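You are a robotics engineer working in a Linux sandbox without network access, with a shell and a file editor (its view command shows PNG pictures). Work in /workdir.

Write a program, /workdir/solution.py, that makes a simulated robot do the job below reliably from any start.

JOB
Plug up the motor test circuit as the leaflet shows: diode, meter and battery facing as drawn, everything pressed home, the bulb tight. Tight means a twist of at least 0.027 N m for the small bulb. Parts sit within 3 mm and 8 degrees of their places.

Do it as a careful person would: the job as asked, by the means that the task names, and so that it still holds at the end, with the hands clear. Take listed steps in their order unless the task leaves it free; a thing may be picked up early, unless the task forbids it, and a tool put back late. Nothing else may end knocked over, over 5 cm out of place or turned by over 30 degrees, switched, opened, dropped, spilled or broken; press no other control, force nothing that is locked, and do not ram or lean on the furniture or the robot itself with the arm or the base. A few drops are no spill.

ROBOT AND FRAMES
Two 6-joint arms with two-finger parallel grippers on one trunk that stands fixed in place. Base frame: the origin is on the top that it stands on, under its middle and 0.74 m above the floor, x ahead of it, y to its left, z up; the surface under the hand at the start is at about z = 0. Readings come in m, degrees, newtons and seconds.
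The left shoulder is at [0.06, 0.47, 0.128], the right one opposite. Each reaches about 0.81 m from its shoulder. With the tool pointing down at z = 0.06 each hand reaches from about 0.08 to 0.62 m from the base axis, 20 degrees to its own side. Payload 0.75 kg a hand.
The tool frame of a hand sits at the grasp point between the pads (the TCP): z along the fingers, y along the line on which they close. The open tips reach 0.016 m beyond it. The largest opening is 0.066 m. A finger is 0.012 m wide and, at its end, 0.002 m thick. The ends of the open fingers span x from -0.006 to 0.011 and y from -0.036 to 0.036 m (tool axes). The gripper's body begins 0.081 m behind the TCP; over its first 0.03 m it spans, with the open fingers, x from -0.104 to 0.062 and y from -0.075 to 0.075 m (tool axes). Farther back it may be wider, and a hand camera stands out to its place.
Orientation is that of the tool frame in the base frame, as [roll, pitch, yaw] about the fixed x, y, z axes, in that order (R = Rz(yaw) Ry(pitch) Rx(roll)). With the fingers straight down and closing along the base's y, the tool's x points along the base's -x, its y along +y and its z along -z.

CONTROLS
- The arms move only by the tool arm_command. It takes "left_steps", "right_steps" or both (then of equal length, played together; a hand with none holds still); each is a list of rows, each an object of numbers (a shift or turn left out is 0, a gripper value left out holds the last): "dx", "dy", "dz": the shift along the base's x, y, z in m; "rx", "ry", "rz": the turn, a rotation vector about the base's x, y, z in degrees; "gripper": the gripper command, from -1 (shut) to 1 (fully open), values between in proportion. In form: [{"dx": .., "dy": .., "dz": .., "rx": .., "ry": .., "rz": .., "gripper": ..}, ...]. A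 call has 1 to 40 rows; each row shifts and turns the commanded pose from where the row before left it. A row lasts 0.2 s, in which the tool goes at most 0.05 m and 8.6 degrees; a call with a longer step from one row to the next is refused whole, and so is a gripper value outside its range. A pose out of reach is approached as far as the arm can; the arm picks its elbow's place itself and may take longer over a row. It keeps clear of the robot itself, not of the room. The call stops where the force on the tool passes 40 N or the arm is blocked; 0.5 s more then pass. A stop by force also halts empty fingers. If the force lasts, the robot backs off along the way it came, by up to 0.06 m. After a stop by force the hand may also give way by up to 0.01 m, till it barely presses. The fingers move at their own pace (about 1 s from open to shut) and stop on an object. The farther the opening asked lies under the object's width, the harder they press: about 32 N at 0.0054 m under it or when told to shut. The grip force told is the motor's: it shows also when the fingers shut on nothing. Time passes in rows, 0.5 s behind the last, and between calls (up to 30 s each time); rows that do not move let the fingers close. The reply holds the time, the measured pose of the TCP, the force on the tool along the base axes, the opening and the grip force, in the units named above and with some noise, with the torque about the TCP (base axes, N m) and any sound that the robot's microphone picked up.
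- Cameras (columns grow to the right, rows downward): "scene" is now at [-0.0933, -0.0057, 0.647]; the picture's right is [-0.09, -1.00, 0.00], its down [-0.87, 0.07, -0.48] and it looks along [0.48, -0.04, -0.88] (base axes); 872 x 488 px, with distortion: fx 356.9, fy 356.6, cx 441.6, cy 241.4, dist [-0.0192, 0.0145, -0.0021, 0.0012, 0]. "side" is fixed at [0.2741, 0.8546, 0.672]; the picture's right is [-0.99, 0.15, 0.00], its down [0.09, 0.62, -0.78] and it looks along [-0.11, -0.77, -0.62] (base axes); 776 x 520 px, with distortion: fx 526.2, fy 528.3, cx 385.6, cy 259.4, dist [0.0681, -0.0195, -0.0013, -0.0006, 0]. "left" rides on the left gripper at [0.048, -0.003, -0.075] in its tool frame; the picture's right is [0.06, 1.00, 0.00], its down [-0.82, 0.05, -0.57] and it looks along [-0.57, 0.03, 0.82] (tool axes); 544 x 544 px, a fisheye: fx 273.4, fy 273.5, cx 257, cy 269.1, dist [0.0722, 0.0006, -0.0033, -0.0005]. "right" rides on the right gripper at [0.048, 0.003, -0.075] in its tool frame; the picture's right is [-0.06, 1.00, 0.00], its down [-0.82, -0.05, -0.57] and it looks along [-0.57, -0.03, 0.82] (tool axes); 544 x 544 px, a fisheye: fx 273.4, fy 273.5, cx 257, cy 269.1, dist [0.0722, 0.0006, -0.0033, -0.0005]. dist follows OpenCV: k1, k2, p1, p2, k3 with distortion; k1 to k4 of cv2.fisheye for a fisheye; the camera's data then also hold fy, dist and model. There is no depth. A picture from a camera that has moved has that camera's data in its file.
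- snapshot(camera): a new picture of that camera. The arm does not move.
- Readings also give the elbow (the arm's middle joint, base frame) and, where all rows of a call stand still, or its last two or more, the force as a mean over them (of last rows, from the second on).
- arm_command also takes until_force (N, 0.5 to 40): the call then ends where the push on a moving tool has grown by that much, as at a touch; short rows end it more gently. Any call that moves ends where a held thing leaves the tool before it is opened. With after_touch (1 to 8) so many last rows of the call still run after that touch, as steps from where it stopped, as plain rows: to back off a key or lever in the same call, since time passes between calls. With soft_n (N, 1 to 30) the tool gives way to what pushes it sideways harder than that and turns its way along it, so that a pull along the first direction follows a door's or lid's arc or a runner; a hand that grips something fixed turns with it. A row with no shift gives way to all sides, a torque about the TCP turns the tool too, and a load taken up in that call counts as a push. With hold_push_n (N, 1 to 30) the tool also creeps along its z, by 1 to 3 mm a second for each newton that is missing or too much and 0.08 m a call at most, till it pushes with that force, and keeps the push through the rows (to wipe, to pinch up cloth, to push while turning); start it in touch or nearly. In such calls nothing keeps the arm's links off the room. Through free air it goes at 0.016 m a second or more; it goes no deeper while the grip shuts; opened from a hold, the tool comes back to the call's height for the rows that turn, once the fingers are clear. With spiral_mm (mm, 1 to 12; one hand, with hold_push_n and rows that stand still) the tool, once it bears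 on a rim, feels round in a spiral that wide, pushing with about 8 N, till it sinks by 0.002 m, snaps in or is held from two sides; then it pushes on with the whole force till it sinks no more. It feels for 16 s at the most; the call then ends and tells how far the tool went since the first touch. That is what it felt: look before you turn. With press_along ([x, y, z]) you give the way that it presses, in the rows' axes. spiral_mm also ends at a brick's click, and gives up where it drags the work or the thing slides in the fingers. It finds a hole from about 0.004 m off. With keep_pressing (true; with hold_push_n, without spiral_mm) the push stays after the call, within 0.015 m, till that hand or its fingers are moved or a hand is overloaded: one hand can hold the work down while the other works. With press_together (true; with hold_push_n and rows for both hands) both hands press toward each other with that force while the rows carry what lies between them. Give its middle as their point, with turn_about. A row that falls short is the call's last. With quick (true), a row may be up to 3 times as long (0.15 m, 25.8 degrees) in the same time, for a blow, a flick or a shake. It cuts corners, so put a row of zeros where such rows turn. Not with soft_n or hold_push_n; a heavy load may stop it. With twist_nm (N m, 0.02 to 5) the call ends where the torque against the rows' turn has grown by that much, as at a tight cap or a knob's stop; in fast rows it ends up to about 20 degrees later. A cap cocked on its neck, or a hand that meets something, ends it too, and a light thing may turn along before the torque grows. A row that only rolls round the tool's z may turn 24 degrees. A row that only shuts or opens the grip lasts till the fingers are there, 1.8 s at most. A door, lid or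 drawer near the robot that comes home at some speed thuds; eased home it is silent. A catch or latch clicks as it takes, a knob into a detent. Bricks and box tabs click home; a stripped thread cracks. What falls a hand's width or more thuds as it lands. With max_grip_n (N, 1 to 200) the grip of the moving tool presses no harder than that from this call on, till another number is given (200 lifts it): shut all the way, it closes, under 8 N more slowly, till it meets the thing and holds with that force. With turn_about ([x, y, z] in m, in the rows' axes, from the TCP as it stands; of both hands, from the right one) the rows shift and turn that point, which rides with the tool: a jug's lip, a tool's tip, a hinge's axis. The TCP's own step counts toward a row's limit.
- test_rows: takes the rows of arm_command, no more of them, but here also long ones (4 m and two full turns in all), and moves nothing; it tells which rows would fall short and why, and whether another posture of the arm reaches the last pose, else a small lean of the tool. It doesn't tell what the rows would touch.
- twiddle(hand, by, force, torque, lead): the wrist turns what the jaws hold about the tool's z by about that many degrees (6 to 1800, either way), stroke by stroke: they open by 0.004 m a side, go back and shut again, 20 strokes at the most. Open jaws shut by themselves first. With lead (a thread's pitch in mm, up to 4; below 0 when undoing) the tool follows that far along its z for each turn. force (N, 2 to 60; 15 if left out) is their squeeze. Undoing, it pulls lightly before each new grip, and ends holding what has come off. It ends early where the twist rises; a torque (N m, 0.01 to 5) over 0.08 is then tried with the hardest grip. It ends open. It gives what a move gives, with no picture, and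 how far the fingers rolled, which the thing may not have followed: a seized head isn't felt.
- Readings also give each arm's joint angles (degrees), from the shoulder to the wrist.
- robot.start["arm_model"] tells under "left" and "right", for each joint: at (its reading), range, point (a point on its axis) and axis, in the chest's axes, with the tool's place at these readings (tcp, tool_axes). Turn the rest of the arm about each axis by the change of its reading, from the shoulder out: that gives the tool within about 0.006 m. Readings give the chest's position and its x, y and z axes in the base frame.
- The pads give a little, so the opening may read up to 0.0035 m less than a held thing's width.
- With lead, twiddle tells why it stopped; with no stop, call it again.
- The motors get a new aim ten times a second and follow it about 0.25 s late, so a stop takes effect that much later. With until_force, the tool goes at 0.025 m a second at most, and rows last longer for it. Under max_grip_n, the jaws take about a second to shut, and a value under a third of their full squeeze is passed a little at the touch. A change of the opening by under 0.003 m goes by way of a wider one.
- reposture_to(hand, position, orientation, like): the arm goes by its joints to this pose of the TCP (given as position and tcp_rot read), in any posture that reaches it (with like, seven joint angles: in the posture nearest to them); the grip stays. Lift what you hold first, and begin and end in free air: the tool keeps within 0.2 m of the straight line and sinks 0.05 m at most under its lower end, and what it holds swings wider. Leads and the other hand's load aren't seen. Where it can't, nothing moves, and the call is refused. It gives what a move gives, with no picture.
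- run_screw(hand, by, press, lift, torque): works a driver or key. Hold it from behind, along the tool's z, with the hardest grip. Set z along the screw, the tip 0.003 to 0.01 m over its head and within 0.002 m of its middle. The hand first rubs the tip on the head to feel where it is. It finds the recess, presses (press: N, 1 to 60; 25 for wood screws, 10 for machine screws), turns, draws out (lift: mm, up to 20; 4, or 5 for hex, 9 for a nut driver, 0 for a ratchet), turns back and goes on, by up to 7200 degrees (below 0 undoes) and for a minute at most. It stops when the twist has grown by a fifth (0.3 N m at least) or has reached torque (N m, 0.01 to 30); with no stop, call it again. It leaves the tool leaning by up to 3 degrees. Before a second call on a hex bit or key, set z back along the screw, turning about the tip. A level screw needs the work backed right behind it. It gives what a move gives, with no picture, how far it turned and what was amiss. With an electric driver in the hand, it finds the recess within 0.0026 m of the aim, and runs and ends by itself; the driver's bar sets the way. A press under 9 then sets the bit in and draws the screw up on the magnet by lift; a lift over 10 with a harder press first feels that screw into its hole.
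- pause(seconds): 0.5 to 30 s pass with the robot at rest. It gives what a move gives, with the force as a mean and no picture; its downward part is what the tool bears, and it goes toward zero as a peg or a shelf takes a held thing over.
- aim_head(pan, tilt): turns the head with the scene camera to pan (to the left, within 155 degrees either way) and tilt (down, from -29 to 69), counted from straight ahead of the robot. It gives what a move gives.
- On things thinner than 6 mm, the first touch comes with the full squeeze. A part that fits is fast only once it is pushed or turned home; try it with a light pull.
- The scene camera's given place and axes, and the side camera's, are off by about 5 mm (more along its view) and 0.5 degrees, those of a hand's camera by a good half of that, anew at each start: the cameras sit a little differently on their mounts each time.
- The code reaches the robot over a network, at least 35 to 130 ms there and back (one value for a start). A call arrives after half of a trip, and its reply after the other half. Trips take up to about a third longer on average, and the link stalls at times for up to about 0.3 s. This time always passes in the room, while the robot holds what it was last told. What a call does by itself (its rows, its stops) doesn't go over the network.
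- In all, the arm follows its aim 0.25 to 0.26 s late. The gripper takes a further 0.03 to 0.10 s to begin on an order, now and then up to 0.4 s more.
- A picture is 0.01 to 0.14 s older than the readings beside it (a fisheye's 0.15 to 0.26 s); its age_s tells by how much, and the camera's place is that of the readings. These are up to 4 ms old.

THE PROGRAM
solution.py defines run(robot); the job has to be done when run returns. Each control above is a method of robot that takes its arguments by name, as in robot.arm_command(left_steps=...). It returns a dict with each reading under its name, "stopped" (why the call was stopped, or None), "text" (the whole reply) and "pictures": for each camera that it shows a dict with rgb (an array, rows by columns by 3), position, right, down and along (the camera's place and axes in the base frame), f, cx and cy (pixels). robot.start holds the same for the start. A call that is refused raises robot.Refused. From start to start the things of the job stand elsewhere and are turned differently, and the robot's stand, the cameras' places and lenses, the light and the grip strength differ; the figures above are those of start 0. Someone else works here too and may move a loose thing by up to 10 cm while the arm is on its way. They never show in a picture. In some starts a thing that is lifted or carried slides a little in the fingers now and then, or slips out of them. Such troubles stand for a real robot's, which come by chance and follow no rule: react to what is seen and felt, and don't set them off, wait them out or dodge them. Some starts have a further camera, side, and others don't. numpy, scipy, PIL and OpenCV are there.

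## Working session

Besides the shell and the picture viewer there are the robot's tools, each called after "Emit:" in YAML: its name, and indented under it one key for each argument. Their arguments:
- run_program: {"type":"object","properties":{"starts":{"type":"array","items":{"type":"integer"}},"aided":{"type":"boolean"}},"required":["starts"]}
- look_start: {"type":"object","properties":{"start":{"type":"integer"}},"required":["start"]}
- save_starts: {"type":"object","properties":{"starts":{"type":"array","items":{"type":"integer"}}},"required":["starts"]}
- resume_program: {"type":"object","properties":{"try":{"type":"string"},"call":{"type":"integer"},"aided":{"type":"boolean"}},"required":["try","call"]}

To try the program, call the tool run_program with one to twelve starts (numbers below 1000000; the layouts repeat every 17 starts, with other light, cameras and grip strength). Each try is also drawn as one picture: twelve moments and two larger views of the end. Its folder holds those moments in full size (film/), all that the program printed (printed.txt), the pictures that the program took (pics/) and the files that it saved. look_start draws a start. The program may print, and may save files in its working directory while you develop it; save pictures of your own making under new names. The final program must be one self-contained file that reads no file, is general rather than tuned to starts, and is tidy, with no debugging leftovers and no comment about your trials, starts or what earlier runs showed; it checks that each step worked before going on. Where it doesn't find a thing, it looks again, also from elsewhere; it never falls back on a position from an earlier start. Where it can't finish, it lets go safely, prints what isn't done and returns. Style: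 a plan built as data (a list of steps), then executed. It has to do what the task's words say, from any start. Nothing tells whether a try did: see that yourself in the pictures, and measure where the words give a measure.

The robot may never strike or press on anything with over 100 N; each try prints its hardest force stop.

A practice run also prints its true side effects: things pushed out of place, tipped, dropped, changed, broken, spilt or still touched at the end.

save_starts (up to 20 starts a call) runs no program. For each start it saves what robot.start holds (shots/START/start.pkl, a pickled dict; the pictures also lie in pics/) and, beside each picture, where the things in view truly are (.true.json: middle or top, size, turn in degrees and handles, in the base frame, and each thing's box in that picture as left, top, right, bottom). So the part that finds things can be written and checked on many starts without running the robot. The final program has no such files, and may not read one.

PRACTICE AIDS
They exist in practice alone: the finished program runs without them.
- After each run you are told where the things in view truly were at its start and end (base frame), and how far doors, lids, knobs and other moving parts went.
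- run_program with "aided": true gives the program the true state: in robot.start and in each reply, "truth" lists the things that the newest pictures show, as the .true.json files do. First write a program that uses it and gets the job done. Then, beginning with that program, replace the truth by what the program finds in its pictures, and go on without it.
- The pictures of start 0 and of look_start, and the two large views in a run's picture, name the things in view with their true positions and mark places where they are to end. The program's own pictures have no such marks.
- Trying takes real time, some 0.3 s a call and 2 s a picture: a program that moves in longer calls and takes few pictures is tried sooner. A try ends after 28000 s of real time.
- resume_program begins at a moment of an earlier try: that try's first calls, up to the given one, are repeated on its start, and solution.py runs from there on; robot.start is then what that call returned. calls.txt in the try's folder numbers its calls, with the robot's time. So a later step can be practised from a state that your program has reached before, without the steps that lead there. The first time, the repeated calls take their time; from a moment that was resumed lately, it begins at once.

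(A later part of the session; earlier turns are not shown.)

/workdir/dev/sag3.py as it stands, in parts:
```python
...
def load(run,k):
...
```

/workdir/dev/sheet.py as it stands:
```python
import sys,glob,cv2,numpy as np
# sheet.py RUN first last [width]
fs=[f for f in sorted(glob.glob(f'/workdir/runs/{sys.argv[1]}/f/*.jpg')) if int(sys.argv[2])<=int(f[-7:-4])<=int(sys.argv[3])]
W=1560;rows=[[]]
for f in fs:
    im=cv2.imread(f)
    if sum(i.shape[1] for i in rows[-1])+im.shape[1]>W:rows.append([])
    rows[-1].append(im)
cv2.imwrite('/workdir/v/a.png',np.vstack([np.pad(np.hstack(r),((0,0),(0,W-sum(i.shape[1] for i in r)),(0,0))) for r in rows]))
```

```bash
cd /workdir; cat > dev/tru.py <<'E'
import sys,pickle,numpy as np
# tru.py RUN name first last : truth of parts near the board per call
np.set_printoptions(suppress=True,linewidth=200,precision=1)
run,name,a,b=sys.argv[1],sys.argv[2],float(sys.argv[3]),float(sys.argv[4])
f=open(f'/workdir/runs/{run}/calls.pkl','rb')
while True:
    try:c,k,r=pickle.load(f)
    except EOFError:break
    if a<=r['time']<=b and r.get('truth'):
        T=r['truth'];B=[t for t in T if 'board' in t['name']]
        if B:C=np.array(B[0]['centre'])
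        print('%.1f'%r['time'],c,{x:y for x,y in k.items() if 'steps' not in x},*['(%d,%d z%d t%d y%d)'%(*np.round((np.array(t['centre'])-C)[:2]*1000),round(t['foot_top_z'][0]*1000),t['tilt'],t['yaw']) for t in T if name in t['name']])
E
python3 dev/tru.py 020_start1 link 439 540 | cut -c1-200 | head -40; python3 dev/sheet.py 020_start1 52 63; ls runs/020_start1/pics | tail -30
```

```text
439.4 arm_command {} (-58,-37 z55 t1 y90) (0,108 z22 t0 y-90) (0,-108 z22 t0 y-90) (56,-109 z22 t0 y90)
441.1 arm_command {} (-53,-35 z57 t7 y90) (0,108 z22 t0 y-90) (0,-108 z22 t0 y-90) (56,-109 z22 t0 y90)
442.5 arm_command {} (-55,-33 z42 t7 y90) (0,108 z22 t0 y-90) (0,-108 z22 t0 y-90) (56,-109 z22 t0 y90)
443.2 arm_command {} (-54,-34 z38 t7 y90) (0,108 z22 t0 y-90) (0,-108 z22 t0 y-90) (56,-109 z22 t0 y90)
460.8 arm_command {'hold_push_n': 22, 'press_along': [0, 0, -1], 'spiral_mm': 3} (-53,-35 z35 t8 y89) (0,108 z22 t0 y-90) (0,-108 z22 t0 y-90) (56,-109 z22 t0 y90)
462.2 arm_command {} (-57,-35 z48 t1 y92) (0,108 z22 t0 y-90) (0,-108 z22 t0 y-90) (56,-109 z22 t0 y90)
464.2 arm_command {} (-54,-36 z49 t6 y90) (0,108 z22 t0 y-90) (0,-108 z22 t0 y-90) (56,-109 z22 t0 y90)
465.0 arm_command {} (-52,-34 z45 t7 y90) (0,108 z22 t0 y-90) (0,-108 z22 t0 y-90) (56,-109 z22 t0 y90)
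465.8 arm_command {} (-53,-35 z42 t7 y90) (0,108 z22 t0 y-90) (0,-108 z22 t0 y-90) (56,-109 z22 t0 y90)
466.6 arm_command {} (-54,-34 z39 t6 y90) (0,108 z22 t0 y-90) (0,-108 z22 t0 y-90) (56,-109 z22 t0 y90)
467.3 arm_command {} (-53,-33 z38 t7 y90) (0,108 z22 t0 y-90) (0,-108 z22 t0 y-90) (56,-109 z22 t0 y90)
468.2 arm_command {} (-53,-35 z42 t7 y90) (0,108 z22 t0 y-90) (0,-108 z22 t0 y-90) (56,-109 z22 t0 y90)
486.9 arm_command {'hold_push_n': 22, 'press_along': [0, 0, -1], 'spiral_mm': 3} (-53,-37 z34 t9 y91) (0,109 z22 t0 y-90) (0,-107 z22 t0 y-90) (56,-108 z22 t0 y90)
488.3 arm_command {} (-59,-32 z39 t1 y91) (0,109 z22 t0 y-90) (0,-107 z22 t0 y-90) (56,-108 z22 t0 y90)
490.3 arm_command {} (-52,-34 z49 t7 y90) (0,109 z22 t0 y-90) (0,-107 z22 t0 y-90) (56,-108 z22 t0 y90)
491.1 arm_command {} (-53,-33 z44 t7 y90) (0,109 z22 t0 y-90) (0,-107 z22 t0 y-90) (56,-108 z22 t0 y90)
491.9 arm_command {} (-54,-32 z41 t7 y90) (0,109 z22 t0 y-90) (0,-107 z22 t0 y-90) (56,-108 z22 t0 y90)
492.7 arm_command {} (-53,-34 z40 t7 y90) (0,109 z22 t0 y-90) (0,-107 z22 t0 y-90) (56,-108 z22 t0 y90)
493.5 arm_command {} (-53,-34 z40 t7 y90) (0,109 z22 t0 y-90) (0,-107 z22 t0 y-90) (56,-108 z22 t0 y90)
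494.3 arm_command {} (-53,-31 z37 t7 y90) (0,109 z22 t0 y-90) (0,-107 z22 t0 y-90) (56,-108 z22 t0 y90)
512.4 arm_command {'hold_push_n': 22, 'press_along': [0, 0, -1], 'spiral_mm': 3} (-52,-32 z34 t8 y89) (0,108 z22 t0 y-90) (0,-108 z22 t0 y-90) (56,-109 z22 t0 y90)
513.9 arm_command {} (-53,-30 z36 t1 y92) (0,108 z22 t0 y-90) (0,-108 z22 t0 y-90) (56,-109 z22 t0 y90)
516.7 arm_command {} (-57,-36 z53 t6 y90) (0,108 z22 t0 y-90) (0,-108 z22 t0 y-90) (56,-109 z22 t0 y90)
517.9 arm_command {} (-53,-36 z57 t6 y90) (0,108 z22 t0 y-90) (0,-108 z22 t0 y-90) (56,-109 z22 t0 y90)
519.2 arm_command {} (-53,-34 z45 t7 y90) (0,108 z22 t0 y-90) (0,-108 z22 t0 y-90) (56,-109 z22 t0 y90)
520.0 arm_command {} (-53,-33 z39 t7 y90) (0,108 z22 t0 y-90) (0,-108 z22 t0 y-90) (56,-109 z22 t0 y90)
537.4 arm_command {'hold_push_n': 22, 'press_along': [0, 0, -1], 'spiral_mm': 3} (-52,-33 z35 t7 y89) (0,108 z22 t0 y-90) (0,-108 z22 t0 y-90) (56,-109 z22 t0 y90)
538.7 arm_command {} (-55,-32 z46 t6 y91) (0,108 z22 t0 y-90) (0,-108 z22 t0 y-90) (56,-109 z22 t0 y90)
284_left.json
284_left.png
286_left.json
286_left.png
294_left.json
294_left.png
297_left.json
297_left.png
304_left.json
304_left.png
314_left.json
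314_left.png
324_left.json
324_left.png
326_left.json
326_left.png
332_left.json
332_left.png
342_left.json
342_left.png
344_left.json
344_left.png
354_left.json
354_left.png
362_left.json
362_left.png
364_left.json
364_left.png
373_left.json
373_left.png
```

View /workdir/v/a.png

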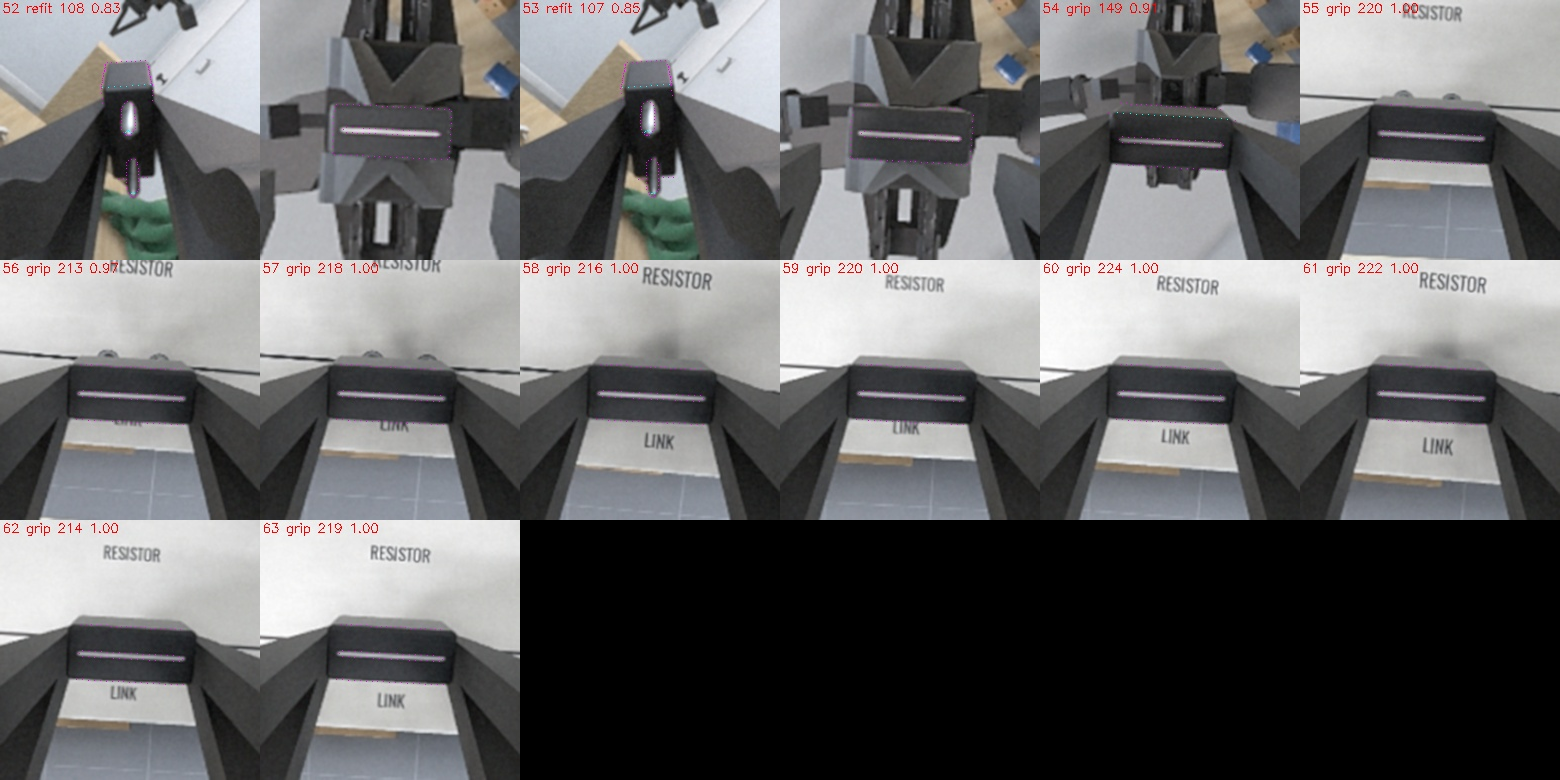

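```bash
cd /workdir/dev; cat src/40_vision*
```

```text
# ---------------------------------------------------------------- pictures

# Means of log(red / green), log(blue / green) and log(brightness / the board's), then the
# spreads in saturation, in hue and in brightness.
COLOURS = {
    "black": ((0.015, -0.01, -1.14), (0.08, 0.025, 0.23)),
    "white": ((0.005, -0.01, -0.03), (0.05, 0.02, 0.27)),
    "steel": ((0.005, -0.01, -0.45), (0.1, 0.04, 0.36)),
    "brass": ((0.12, -0.33, -0.52), (0.08, 0.03, 0.36)),
    "cream": ((0.03, -0.12, -0.17), (0.04, 0.018, 0.26)),
    "blue": ((-0.3, 0.36, -0.85), (0.16, 0.04, 0.26)),
    "purple": ((0.21, 0.42, -0.8), (0.13, 0.04, 0.3)),
    "green": ((-0.44, -0.33, -0.75), (0.15, 0.06, 0.24)),
    "lime": ((-0.55, -0.46, -0.58), (0.11, 0.035, 0.22)),
    "teal": ((-0.47, 0.0, -0.65), (0.16, 0.05, 0.24)),
    "yellow": ((0.18, -0.82, -0.58), (0.18, 0.04, 0.25)),
    "red": ((0.68, -0.06, -0.96), (0.18, 0.06, 0.3)),
    "orange": ((0.54, -0.39, -0.6), (0.13, 0.04, 0.24)),
    "label": ((0.49, -0.38, -0.54), (0.28, 0.07, 0.3)),
}


def tones(rgb):
    red, green, blue = np.log(np.moveaxis(rgb, -1, 0) + 0.07)
    return np.stack([red - green, blue - green, np.log(rgb.mean(-1) + 0.07)], -1)


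def density(tone, colour):
    mean, spread = (np.float32(v) for v in COLOURS[colour])
    c, s = unit(mean[:2])
    squares = np.sum(((tone - mean) @ np.float32([[c, -s, 0], [s, c, 0], [0, 0, 1]]) / spread) ** 2, -1)
    return (1 + squares / 8) ** -5.5 / (14 * spread.prod())


def commonness(tone, around):
    """How common each pixel's colour is among the pixels around."""
    low, step, count = np.array([-1.1, -1.3, -2.2]), np.array([0.04, 0.04, 0.06]), 56
    cells = np.clip((tone - low) / step, 0, count - 1).astype(int) @ [count * count, count, 1]
    tally = np.bincount(cells[around], minlength=count ** 3).reshape((count,) * 3).astype(np.float32)
    return np.float32(gaussian_filter(tally, 0.7).ravel()[cells] / max(around.sum(), 1) / step.prod() + 0.3)


def colour_odds(tone, usual, colour):
    return np.float32(np.minimum(np.log(density(tone, colour) / usual + 0.05), 3))


def sample(image, places):
    """The image's values at these (column, row) places."""
    rows = np.float32(places).reshape(len(places), -1, 2)
    return cv2.remap(image, rows, None, cv2.INTER_LINEAR).reshape(places.shape[:-1] + image.shape[2:])


class View:
    """A picture, the pose of its camera and the solids that may be in the way of it."""

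    def __init__(self, picture, camera, white, blockers=(), slack=0.7 * MM):
        self.rgb, self.camera, self.white = picture["rgb"], camera, np.float32(white)
        self.blockers, self.slack = blockers, slack
        self.focus = np.array([picture["f"], picture.get("fy", picture["f"])])
        self.centre = np.array([picture["cx"], picture["cy"]])
        self.bend = np.r_[picture.get("dist", ()), np.zeros(5)]
        self.fisheye = picture.get("model") == "fisheye"

    @property
    def eye(self):
        return self.camera[:3, 3]

    def pixels(self, points, camera=None):
        x, y, z = np.moveaxis(apply(inverse(self.camera if camera is None else camera), points), -1, 0)
        k = self.bend
        if self.fisheye:
            radius = np.maximum(np.hypot(x, y), 1e-9)
            off = np.arctan2(radius, z)
            gain = off * np.polyval([k[3], k[2], k[1], k[0], 1], off * off) / radius
            u, v = x * gain, y * gain
        else:
            x, y = x / np.maximum(z, 1e-3), y / np.maximum(z, 1e-3)
            square = x * x + y * y
            gain = np.polyval([k[4], k[1], k[0], 1], square)
            u = x * gain + 2 * k[2] * x * y + k[3] * (square + 2 * x * x)
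            v = y * gain + 2 * k[3] * x * y + k[2] * (square + 2 * y * y)
        return np.stack([u, v], -1) * self.focus + self.centre

    def shows(self, points, margin=1.0 * MM):
        """Whether the points lie in the picture with nothing known in front of them."""
        pixels = self.pixels(points)
        free = np.all((pixels > 3) & (pixels < np.array(self.rgb.shape[1::-1]) - 4), -1)
        free &= unit(points - self.eye) @ self.camera[:3, 2] > np.cos((53 if self.fisheye else 60) * DEG)
        for solid in self.blockers:
            free &= solid.hits(self.eye, points, margin).min(-1) > 1
        return free

    def colours(self, points):
        """The colours seen at a grid of points, the board's white being 1."""
        return cv2.remap(self.rgb, self.pixels(points).astype(np.float32), None, cv2.INTER_CUBIC) / self.white

    def grid_shows(self, points, stride, margin=2 * MM):
        free = self.shows(points[stride // 2::stride, stride // 2::stride], margin).astype(np.uint8)
        return cv2.resize(free, points.shape[1::-1], interpolation=cv2.INTER_NEAREST) > 0


class Patch:
    """The part of a view round a point, as a plain camera aimed at that point would show it."""
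    PITCH = 0.33 * MM

    def __init__(self, view, point, radius):
        self.view = view
        self.frame = pose(axes_from(point - view.eye, view.camera[:3, 1]), view.eye)
        depth = np.linalg.norm(point - view.eye)
        self.focus = depth / self.PITCH
        self.half = int((radius + 22 * MM) / self.PITCH)
        steps = np.arange(-self.half, self.half + 1) * self.PITCH
        across, down = np.meshgrid(steps, steps)
        points = apply(self.frame, np.stack([across, down, np.full_like(down, depth)], -1))
        rgb = view.colours(points)
        self.light = cv2.GaussianBlur(rgb ** 2.2, (0, 0), 0.7)
        self.free = view.grid_shows(points, 5)
        self.tone = tones(cv2.GaussianBlur(rgb, (0, 0), 1.0))
        self.usual = commonness(self.tone, self.free & (np.hypot(across, down) > radius + 3 * MM))
        self.known = {}

    def odds(self, colour):
        """For each pixel, the log odds that it shows this colour and not the surroundings."""
        if colour not in self.known:
            self.known[colour] = colour_odds(self.tone, self.usual, colour) * self.free
        return self.known[colour]

    @cached_property
    def edge_odds(self):
        """For eight directions, one image under the other: the log odds of an edge near each pixel."""
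        light = cv2.GaussianBlur(self.light, (0, 0), 0.8)
        gx, gy = (cv2.Sobel(light, cv2.CV_32F, *order, scale=0.25) for order in ((1, 0), (0, 1)))
        slope = np.sqrt(np.sum(gx * gx + gy * gy, -1))
        way = 0.5 * np.arctan2(2 * np.sum(gx * gy, -1), np.sum(gx * gx - gy * gy, -1))
        here = np.indices(slope.shape)[::-1].transpose(1, 2, 0)
        step = np.stack([np.cos(way), np.sin(way)], -1)
        peak = (slope >= sample(slope, here + step)) & (slope > sample(slope, here - step))
        contrast = slope / (2.6 * light.mean(-1) + 0.05)
        strength = peak * contrast ** 2 / (contrast ** 2 + 0.1 ** 2)
        near = [cv2.GaussianBlur(np.float32(strength * np.cos(way - k * np.pi / 8) ** 12), (0, 0), 2.6) for k in range(8)]
        return np.vstack([np.log(0.3 + 5 * np.minimum(6.5 * n, 1)) * self.free for n in near])

    def blobs(self, kind):
        """For each pixel, how much of the part's chief colours lies round it."""
        odds = np.maximum.reduce([self.odds(colour) for colour in kind.chief_colours])
        return cv2.GaussianBlur(np.clip(odds, -1, 2), (0, 0), kind.girth / 3 / self.PITCH)

    def pixels(self, local):
        return local[..., :2] * (float(self.focus) / local[..., 2:]) + self.half


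# ---------------------------------------------------------------- measuring a part

def quick_scores(body, patches, rotations, places, moves=np.zeros((1, 3)), edges=True, stride=1):
    """How well the body agrees with the pictures, for many poses and many shifts of each."""
    points, _, piece, _ = (a[::stride] for a in body.skin)
    colours = body.colours[piece]
    scores = np.zeros((len(rotations), len(moves)), np.float32)
    for patch in patches:
        toward = np.einsum("nji,nj->ni", rotations, patch.view.eye - places) - body.middle
        sight = np.argmax(toward @ SIGHTS.T, 1)
        local = inverse(patch.frame)
        turned, origins = np.float32(local[:3, :3] @ rotations).transpose(0, 2, 1), np.float32(apply(local, places))
        slides = np.float32(patch.pixels(origins.mean(0) + moves @ local[:3, :3].T) - patch.pixels(origins.mean(0)))
        pixels = patch.pixels(np.float32(points) @ turned + origins[:, None])
        areas = 0.06 * stride * body.exposure[sight, ::stride]
        layers = [(patch.odds(c), pixels[:, colours == c], areas[:, colours == c]) for c in set(colours)]
        if edges:
            sketch = body.sketches[sight]
            pixels = patch.pixels(sketch[..., :3] @ turned + origins[:, None])
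            out = sketch[..., 3:6] @ turned
            pixels[..., 1] += np.round(np.arctan2(out[..., 1], out[..., 0]) * 8 / np.pi) % 8 * len(patch.free)
            layers.append((patch.edge_odds, pixels, sketch[..., 6]))
        for image, pixels, weights in layers:
            for i, slide in enumerate(slides):
                scores[:, i] += np.einsum("ij,ij->i", sample(image, pixels + slide), weights)
    return scores / len(patches)


class Outline:
    """The edges that a body in a given pose shows in a patch, and the edges found near them."""

    def __init__(self, body, place, patch, offset, reach):
        self.patch = patch
        outline = body.outline(apply(inverse(place), patch.view.eye))
        shown = patch.view.shows(apply(place, outline[0]))
        self.points, out, self.rim, self.length, self.colour = (a[shown] for a in outline)
        if shown.any():
            self.search(place, out, offset, reach)

    def search(self, place, out, offset, reach):
        patch = self.patch
        local = inverse(patch.frame) @ place
        self.start = patch.pixels(apply(local, self.points)) + offset
        along = patch.pixels(apply(local, self.points + 0.3 * MM * out)) + offset - self.start
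        self.normal = unit(along)
        steps = np.arange(-reach - 2, reach + 3)
        lines = self.start[:, None] + steps[:, None] * self.normal[:, None]
        side = self.normal[:, None, ::-1] * [1, -1]
        light = sum(sample(patch.light, lines + k * side) for k in (-1.5, 0, 1.5)) / 3
        slope = np.linalg.norm(light[:, 2:] - light[:, :-2], axis=-1)
        before, here, after = slope[:, :-2], slope[:, 1:-1], slope[:, 2:]
        peak = (here >= before) & (here > after)
        self.places = steps[2:-2] + peak * (before - after) / np.minimum(2 * (before - 2 * here + after), -1e-9)
        contrast = here / (2.6 * light[:, 2:-2].mean(-1) + 0.05)
        self.strength = peak * contrast ** 2 / (contrast ** 2 + np.where(self.rim, 0.12, 0.08)[:, None] ** 2)
        for colour in set(self.colour):
            these = self.colour == colour
            chance = 1 / (1 + np.exp(-sample(patch.odds(colour), lines[these])))
            inside, outside = chance[:, :-4], chance[:, 4:]
            fitting = np.where(self.rim[these, None], (0.15 + inside) * (1.3 - outside), inside * outside)
            self.strength[these] *= np.minimum(fitting, 1) if colour not in ("steel", "label") else 0.3 + 0.5 * fitting

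    def misses(self, place, offset):
        """How far each edge found lies from the body's edge, in pixels, and the body's points."""
        seen = apply(inverse(self.patch.frame) @ place, self.points)
        now = np.sum((self.patch.pixels(seen) + offset - self.start) * self.normal, 1)
        return self.places - now[:, None], seen

    def pull(self, place, offset, blur, pivot):
        """Rows of the least squares problem in a shift and a turn about the pivot."""
        misses, seen = self.misses(place, offset)
        weights = self.strength * np.exp(-0.5 * (misses / blur) ** 2)
        total = weights.sum(1)
        target = (weights * misses).sum(1) / (total + 1e-9)
        gradient = np.c_[self.normal, -np.sum(self.normal * seen[:, :2], 1) / seen[:, 2]]
        gradient = (gradient * self.patch.focus / seen[:, 2:]) @ self.patch.frame[:3, :3].T
        rows = np.c_[gradient, np.cross(apply(place, self.points) - pivot, gradient), self.normal]
        return rows, target, total / (total + 0.15) * self.length * np.where(self.rim, 1, 0.5) / (blur ** 2 * 2)

    def support(self, place, offset):
        """The log odds that these edges are there, and the share of the outline that was found."""
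        misses, _ = self.misses(place, offset)
        found = np.max(self.strength * np.exp(-0.5 * (misses / 1.3) ** 2), 1)
        floor = np.where(self.rim & ~np.isin(self.colour, ("steel", "label")), 0.25, 0.6)
        rim = self.length * self.rim
        return self.length @ np.log(floor + 5 * found), rim @ np.minimum(found / 0.3, 1), rim.sum()


@dataclass
class Fit:
    place: np.ndarray
    score: float = -np.inf
    share: float = 0.0
    length: float = 0.0


LOOSE = np.diag(np.r_[[1 / (8 * MM)] * 3, [1 / (25 * DEG)] * 3] ** 2)
COARSE = ((14, (6, 5, 4)), (9, (3.5, 3, 2.2)))
FINE = ((6, (2.2, 1.8, 1.4)), (4, (1.2, 1.0, 1.0)))


def fit_edges(kind, patches, place, stages=COARSE + FINE, belief=None):
    """Draws a pose onto the edges in the pictures.  A belief is a pose and its firmness."""
    body = kind.body
    expected, firmness = belief or (place, LOOSE)
    offsets = np.zeros((len(patches), 2))
    size = 6 + offsets.size
    outlines = []
    for reach, blurs in stages:
        outlines = [(i, Outline(body, place, patch, offsets[i], reach)) for i, patch in enumerate(patches)]
        outlines = [(i, outline) for i, outline in outlines if len(outline.points)]
        for blur in blurs:
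            pivot = apply(place, kind.core)
            error = np.r_[apply(expected, kind.core) - pivot, turn_vector(expected @ inverse(place))]
            normal, right = np.zeros((size, size)), np.zeros(size)
            normal[:6, :6], right[:6] = firmness, firmness @ error
            for i, patch in enumerate(patches):
                own = [6 + 2 * i, 7 + 2 * i]
                normal[own, own] = (Patch.PITCH / patch.view.slack) ** 2
                right[own] = -normal[own, own] * offsets[i]
            for i, outline in outlines:
                rows, target, weight = outline.pull(place, offsets[i], blur, pivot)
                own = np.r_[:6, 6 + 2 * i, 7 + 2 * i]
                normal[np.ix_(own, own)] += rows.T * weight @ rows
                right[own] += rows.T * weight @ target
            step = np.linalg.solve(normal, right)
            place = shift(pivot) @ nudge(step[:6]) @ shift(-pivot) @ place
            offsets += step[6:].reshape(-1, 2)
    if not outlines:
        return Fit(place)
    odds, found, length = np.sum([outline.support(place, offsets[i]) for i, outline in outlines], 0)
    strain = sum(np.sum((o * Patch.PITCH / p.view.slack) ** 2) for o, p in zip(offsets, patches))
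    colours = quick_scores(body, patches, place[None, :3, :3], place[None, :3, 3], edges=False)[0, 0]
    return Fit(place, (odds - 2 * strain) / len(patches) + colours, found / max(length, 1), length / len(patches))


def alike(kind, a, b, limit):
    """Whether two rotations differ by less than the limit, but for the part's symmetry."""
    if not kind.symmetry:
        return a[:3, 2] @ b[:3, 2] > np.cos(limit)
    return any(angle(a, b[:3, :3] @ turn(2 * np.pi * i / kind.symmetry * Z)) < limit for i in range(kind.symmetry))


def floor_cost(kind, place):
    """A penalty for a pose in which the part would sink into the bench or float above it."""
    gap = FIXTURE.gaps(apply(place, kind.body.corners)).min()
    return min(1.2 * max(abs(gap) / MM - 2, 0) ** 2, 60)


def floors_near(point):
    """The heights of the surfaces that a part near this point may lie on."""
    spots = point * [1, 1, 0] + lattice([-0.015, 0, 0.015], [-0.015, 0, 0.015], [0])
    return {round(1 - FIXTURE.hits(spot + Z, spot[None]).min(), 4) for spot in spots}


def best_shifts(kind, patches, rotations, places, moves):
    scores = quick_scores(kind.body, patches, rotations, places, moves, stride=3)
    return rotations, places + moves[scores.argmax(1)], scores.max(1)


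def distinct(kind, rotations, places, scores, count):
    starts = []
    for i in np.argsort(-scores):
        if not any(alike(kind, rotations[i], start, 24 * DEG) for start in starts):
            starts.append(pose(rotations[i], places[i]))
        if len(starts) == count:
            break
    return starts


def settled(kind, patches, fit):
    """The fit with the part flat on the bench, if the pictures allow that."""
    ups = kind.resting[:, 2]
    up = unit(fit.place[2, :3] * [1, 1, 0]) if not kind.symmetry and abs(fit.place[2, 2]) < 0.3 else \
        ups[np.argmax(ups @ fit.place[2, :3])]
    core = apply(fit.place, kind.core)
    flat = shift(core) @ pose(turn(np.cross(fit.place[:3, :3] @ up, Z))) @ shift(-core) @ fit.place
    gap = min((apply(flat, kind.body.corners)[:, 2].min() - floor for floor in floors_near(core)), key=abs)
    if up @ fit.place[2, :3] < np.cos(14 * DEG) or abs(gap) > 7 * MM:
        return fit
    flat = shift(-gap * Z) @ flat
    level = fit_edges(kind, patches, flat, COARSE[1:] + FINE, (flat, firmness(np.eye(4), (8, 8, 0.25), (0.3, 0.3, 25))))
    level.score += 20
    return max(fit, level, key=lambda f: f.score)


def resting_poses(kind, patches, point, steps):
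    """For each way in which the part can lie flat near the point: its rotation, best place and score."""
    lowest = np.min(kind.body.corners @ kind.resting[:, 2].T, 0)
    found = []
    for floor in floors_near(point):
        places = np.c_[point[:2] - (kind.resting @ kind.core)[:, :2], floor - lowest]
        found.append(best_shifts(kind, patches, kind.resting, places, lattice(steps, steps, [0])))
    return [np.concatenate(column) for column in zip(*found)]


def search_pose(kind, views, point):
    """The best fit of a part that lies somewhere near this point in any attitude."""
    core = kind.core
    patches = [Patch(view, point, kind.reach) for view in views]
    steps = np.arange(-12, 13, 2) * MM
    starts = distinct(kind, *resting_poses(kind, patches, point, steps), 6)
    points = point + lattice(steps, steps, steps)
    points = points[FIXTURE.gaps(points) > 3 * MM]
    blob = points[np.argmax(sum(sample(p.blobs(kind), p.pixels(apply(inverse(p.frame), points))) for p in patches))]
    rotations, places = kind.attitudes, blob - kind.attitudes @ core
    for keep, step in ((500, 3.5 * MM), (150, 2.5 * MM), (None, 1.2 * MM)):
        moves = step * (lattice(*[[-1, 0, 1]] * 3) if len(rotations) < 600 else np.r_[np.eye(3), -np.eye(3), [0 * Z]])
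        rotations, places, scores = best_shifts(kind, patches, rotations, places, moves)
        best = np.argsort(-scores)[:keep]
        rotations, places, scores = rotations[best], places[best], scores[best]
    starts += distinct(kind, rotations, places, scores, 6)
    fits = [fit_edges(kind, patches, start, COARSE[1:] + FINE) for start in starts]
    best = max(fits, key=lambda fit: fit.score - floor_cost(kind, fit.place))
    quarters = [turn(k * 90 * DEG * axis) for axis in np.eye(3) for k in (1, 2, 3)]
    fits += [fit_edges(kind, patches, best.place @ shift(core) @ pose(q) @ shift(-core)) for q in quarters
             if not alike(kind, np.eye(3), q, DEG)]
    fits = sorted(fits, key=lambda fit: floor_cost(kind, fit.place) - fit.score)[:6]
    fits = [settled(kind, patches, fit) for fit in fits]
    for fit in fits:
        fit.score -= floor_cost(kind, fit.place)
    return max(fits, key=lambda fit: fit.score)


def firmness(frame, shifts, turns):
    """The firmness of a belief with these spreads, in mm and degrees, along the axes of a frame."""
    axes = np.kron(np.eye(2), frame[:3, :3])
    return axes @ np.diag(1 / np.r_[np.multiply(shifts, MM), np.multiply(turns, DEG)] ** 2) @ axes.T


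def refit(kind, views, place, firm):
    """The fit of a part that is believed, so firmly, to be in this pose."""
    patches = [Patch(view, apply(place, kind.core), kind.reach) for view in views]
    return fit_edges(kind, patches, place, belief=(place, firm))


def search_grip(kind, view, tool, place):
    """The best fit of a held part that may have slid and turned between the fingers since it had this pose."""
    patches = [Patch(view, apply(place, kind.core), kind.reach + 8 * MM)]
    pivot = tool @ shift(TIP - 6 * MM * Z)
    poses = pivot @ about(Y, np.arange(-60, 61, 6) * DEG) @ inverse(pivot) @ place
    steps = np.arange(-12, 13, 2) * MM
    found = best_shifts(kind, patches, poses[:, :3, :3], poses[:, :3, 3], lattice(steps, [0], steps) @ tool[:3, :3].T)
    firm = firmness(tool, (3, 1, 3), (2, 8, 2))
    fits = [fit_edges(kind, patches, start, belief=(start, firm)) for start in [place, *distinct(kind, *found, 2)]]
    return max(fits, key=lambda fit: fit.score + 10 * (fit is fits[0]))
```

```bash
cd /workdir/dev; cat src/30_parts*
```

```text
# ---------------------------------------------------------------- the parts

@dataclass(eq=False)
class Kind:
    """A sort of part.  Its origin is in the middle of the face on which it sits, z up."""
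    name: str
    body: Body
    core: np.ndarray
    symmetry: int = 2
    squeeze: float = 200

    @property
    def colour(self):
        return self.body.pieces[0].colour

    @property
    def chief_colours(self):
        return {"meter": ("teal", "white"), "battery": ("orange", "label")}.get(self.name, (self.colour,))

    @property
    def reach(self):
        return np.linalg.norm(self.body.corners - self.core, axis=1).max()

    @property
    def girth(self):
        """The mean size of the first and chief piece."""
        return max(np.ptp(self.body.pieces[0].rings, axis=(0, 1)).mean(), self.body.radius * 0.7)

    @cached_property
    def attitudes(self):
        """Rotations that cover all ways in which the part can lie."""
        spins = np.arange(0, 360 / self.symmetry, 18) if self.symmetry else [0]
        return np.array([axes_from(d, Z) @ turn(spin * DEG * Z) for d in sphere(130) for spin in spins])

    @cached_property
    def resting(self):
        """The rotations in which the part can lie on a level surface."""
        ups = [X, Z, -Z]
        if self.symmetry:
            hull = ConvexHull(self.body.corners)
            a, b, c = hull.points[hull.simplices].transpose(1, 0, 2)
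            areas = np.linalg.norm(np.cross(b - a, c - a), axis=1) / 2
            ups += [-X, Y, -Y]
            for i in np.argsort(-areas):
                up = -hull.equations[i, :3]
                if areas[i] > 150 * MM ** 2 and abs(up[0]) < 0.1 and np.max(np.array(ups) @ up) < np.cos(4 * DEG):
                    ups.append(up)
        return np.array([turn(yaw * DEG * Z) @ axes_from(up, np.roll(up, 1) + 0.1).T
                         for up in ups for yaw in range(0, 360, 10 if self.symmetry or up[0] else 360)])


def plug(name, length, width, height, colour, *more, symmetry=2, core=None):
    pins = [lathe([(0.7, -13.8), (1.75, -11), (1.75, 0)], "steel", x=x, sides=10) for x in (-9.5, 9.5)]
    body = Body(box(length, width, 0, height, colour, bevel=0.8), *pins, *more)
    return Kind(name, body, (core or height / 2) * MM * Z, symmetry)


def blade(bearing):
    around = np.arange(14) * 2 * np.pi / 14
    outline = np.c_[18.9 + 15.5 * np.cos(around), 12.1 * np.sin(around) * (1 + 0.1 * np.cos(around))]
    return moved(prism(outline, -0.4, 0.4, "lime"), about(Z, bearing * DEG) @ shift(3.75 * MM * Z) @ about(X, 20 * DEG))


LINK = plug("link", 32, 14, 22, "black", mark(rectangle(26, 1.4), 22))
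DIODE = plug("diode", 36, 20, 22, "blue", mark(rectangle(9, 1.8, x=-10.5), 22),
             mark([(-6, -6.5), (5, 0), (-6, 6.5)], 22), mark(rectangle(2.6, 13, x=6.3), 22),
             mark(rectangle(7.4, 1.8, x=11.3), 22), symmetry=1)
RESISTOR = plug("resistor", 36, 20, 22, "purple", mark(rectangle(16, 8), 22),
                mark(rectangle(7, 1.8, x=-11.5), 22), mark(rectangle(7, 1.8, x=11.5), 22))
FUSE = plug("fuse", 36, 20, 22, "green", mark(rectangle(30, 1.8), 22),
            *[mark(rectangle(16, 1.4, y=y), 22) for y in (-3.6, 3.6)],
            *[mark(rectangle(1.4, 5.8, x=x), 22) for x in (-7.3, 7.3)])
METER = plug("meter", 46, 34, 24, "teal", mark(rectangle(40.5, 21, y=3.7), 24), symmetry=1)
HOLDER = plug("bulb holder", 36, 20, 14, "white", lathe([(7, 14), (7, 26)], "brass"))
CONTROL = plug("speed control", 36, 30, 20, "yellow", lathe([(3, 20), (3, 29), (1.8, 32)], "steel", sides=12))
MOTOR = plug("motor", 38, 34, 14, "red", lathe([(14, 14), (14, 52)], "steel", sides=24),
             lathe([(5, 52), (5, 54)], "steel", sides=12), lathe([(1, 54), (1, 66)], "steel", sides=8))
BATTERY = plug("battery", 56, 30, 12, "orange", box(45, 26, 12, 29, "label", x=-1.5, bevel=1.0),
               mark(rectangle(12.6, 24.6, x=-17.1), 29, "black"), mark(rectangle(2.4, 24.6, x=19.2), 29, "black"),
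               lathe([(5.6, 29), (5.6, 29.1)], "cream", x=11.5, y=-4.2),
               *[box(3.4, 7, 17, 24, "steel", x=22.7, y=y) for y in (-6.3, 6.3)], symmetry=1, core=13)
BULB = Kind("bulb", Body(lathe([(7.5, 0), (7.7, 9), (6.6, 14.5), (3.2, 19)], "cream", sides=20),
                         lathe([(3, -9), (4.2, -7.5), (4.2, 0)], "steel", sides=12)), 9 * MM * Z, 0, 18)
KNOB = Kind("knob", Body(lathe([(10.9, 0), (10.9, 13), (9.9, 15)], "black", sides=24),
                         lathe([(7.7, 15), (7.7, 15.1)], "steel", sides=24)), 7.5 * MM * Z, 0)
PROPELLER = Kind("propeller", Body(lathe([(6, 0), (6, 6), (5, 8.5), (3.5, 10.5)], "lime"), *map(blade, (0, 120, 240))),
                 5 * MM * Z, 3)
# From the easiest to tell apart to the hardest.
KINDS = [METER, CONTROL, RESISTOR, BATTERY, MOTOR, PROPELLER, FUSE, DIODE, HOLDER, BULB, LINK, KNOB]
# Where both fingertips can press on a part: how far apart, and how high up.
SHOULDERS = {LINK: (14, 22), DIODE: (16, 22), RESISTOR: (16, 22), FUSE: (16, 22), METER: (22, 24), HOLDER: (24, 14),
             CONTROL: (24, 20), MOTOR: (17, 52), BATTERY: (22, 29), KNOB: (8, 15), PROPELLER: (0, 10.5)}

# ---------------------------------------------------------------- the bench

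BOARD_TOP = 36 * MM
SOCKETS = lattice([56, 0, -56], [108, 36, -36, -108], [36]).reshape(3, 4, 3) * MM
BLOCKS = lattice([90, 20, -50], [-320, -230, 230, 320], [28]) * MM
FIXTURE = Body(box(290, 740, -20, 12, x=-13), box(180, 300, 0, 36), box(192, 84, 0, 26), box(60, 314, 0, 26),
               *[box(22, 40, 0, z, x=x, y=y) for x, y, z in BLOCKS / MM],
               lathe([(11, 0), (11, 26)], x=-120, y=230, sides=8), box(3000, 3000, -100, 0))
# The leaflet on its stand, and a keep-out bank for whatever lies on either side of it.
BACKDROP = Body(stack((rectangle(215, 430, x=272), 0), (rectangle(55, 430, x=345), 275)),
                stack((rectangle(270, 1300, x=365), 0), (rectangle(240, 1300, x=380), 110)))
# The camera's pole and the feet of the arms, in the robot's base frame.
STANDS = Body(lathe([(55, 0), (55, 25)], sides=8), lathe([(25, 0), (25, 700)], sides=8),
              *[lathe([(r, 0), (r, top)], x=60, y=y, sides=8) for y in (-470, 470) for r, top in ((110, 8), (72, 165))])
```

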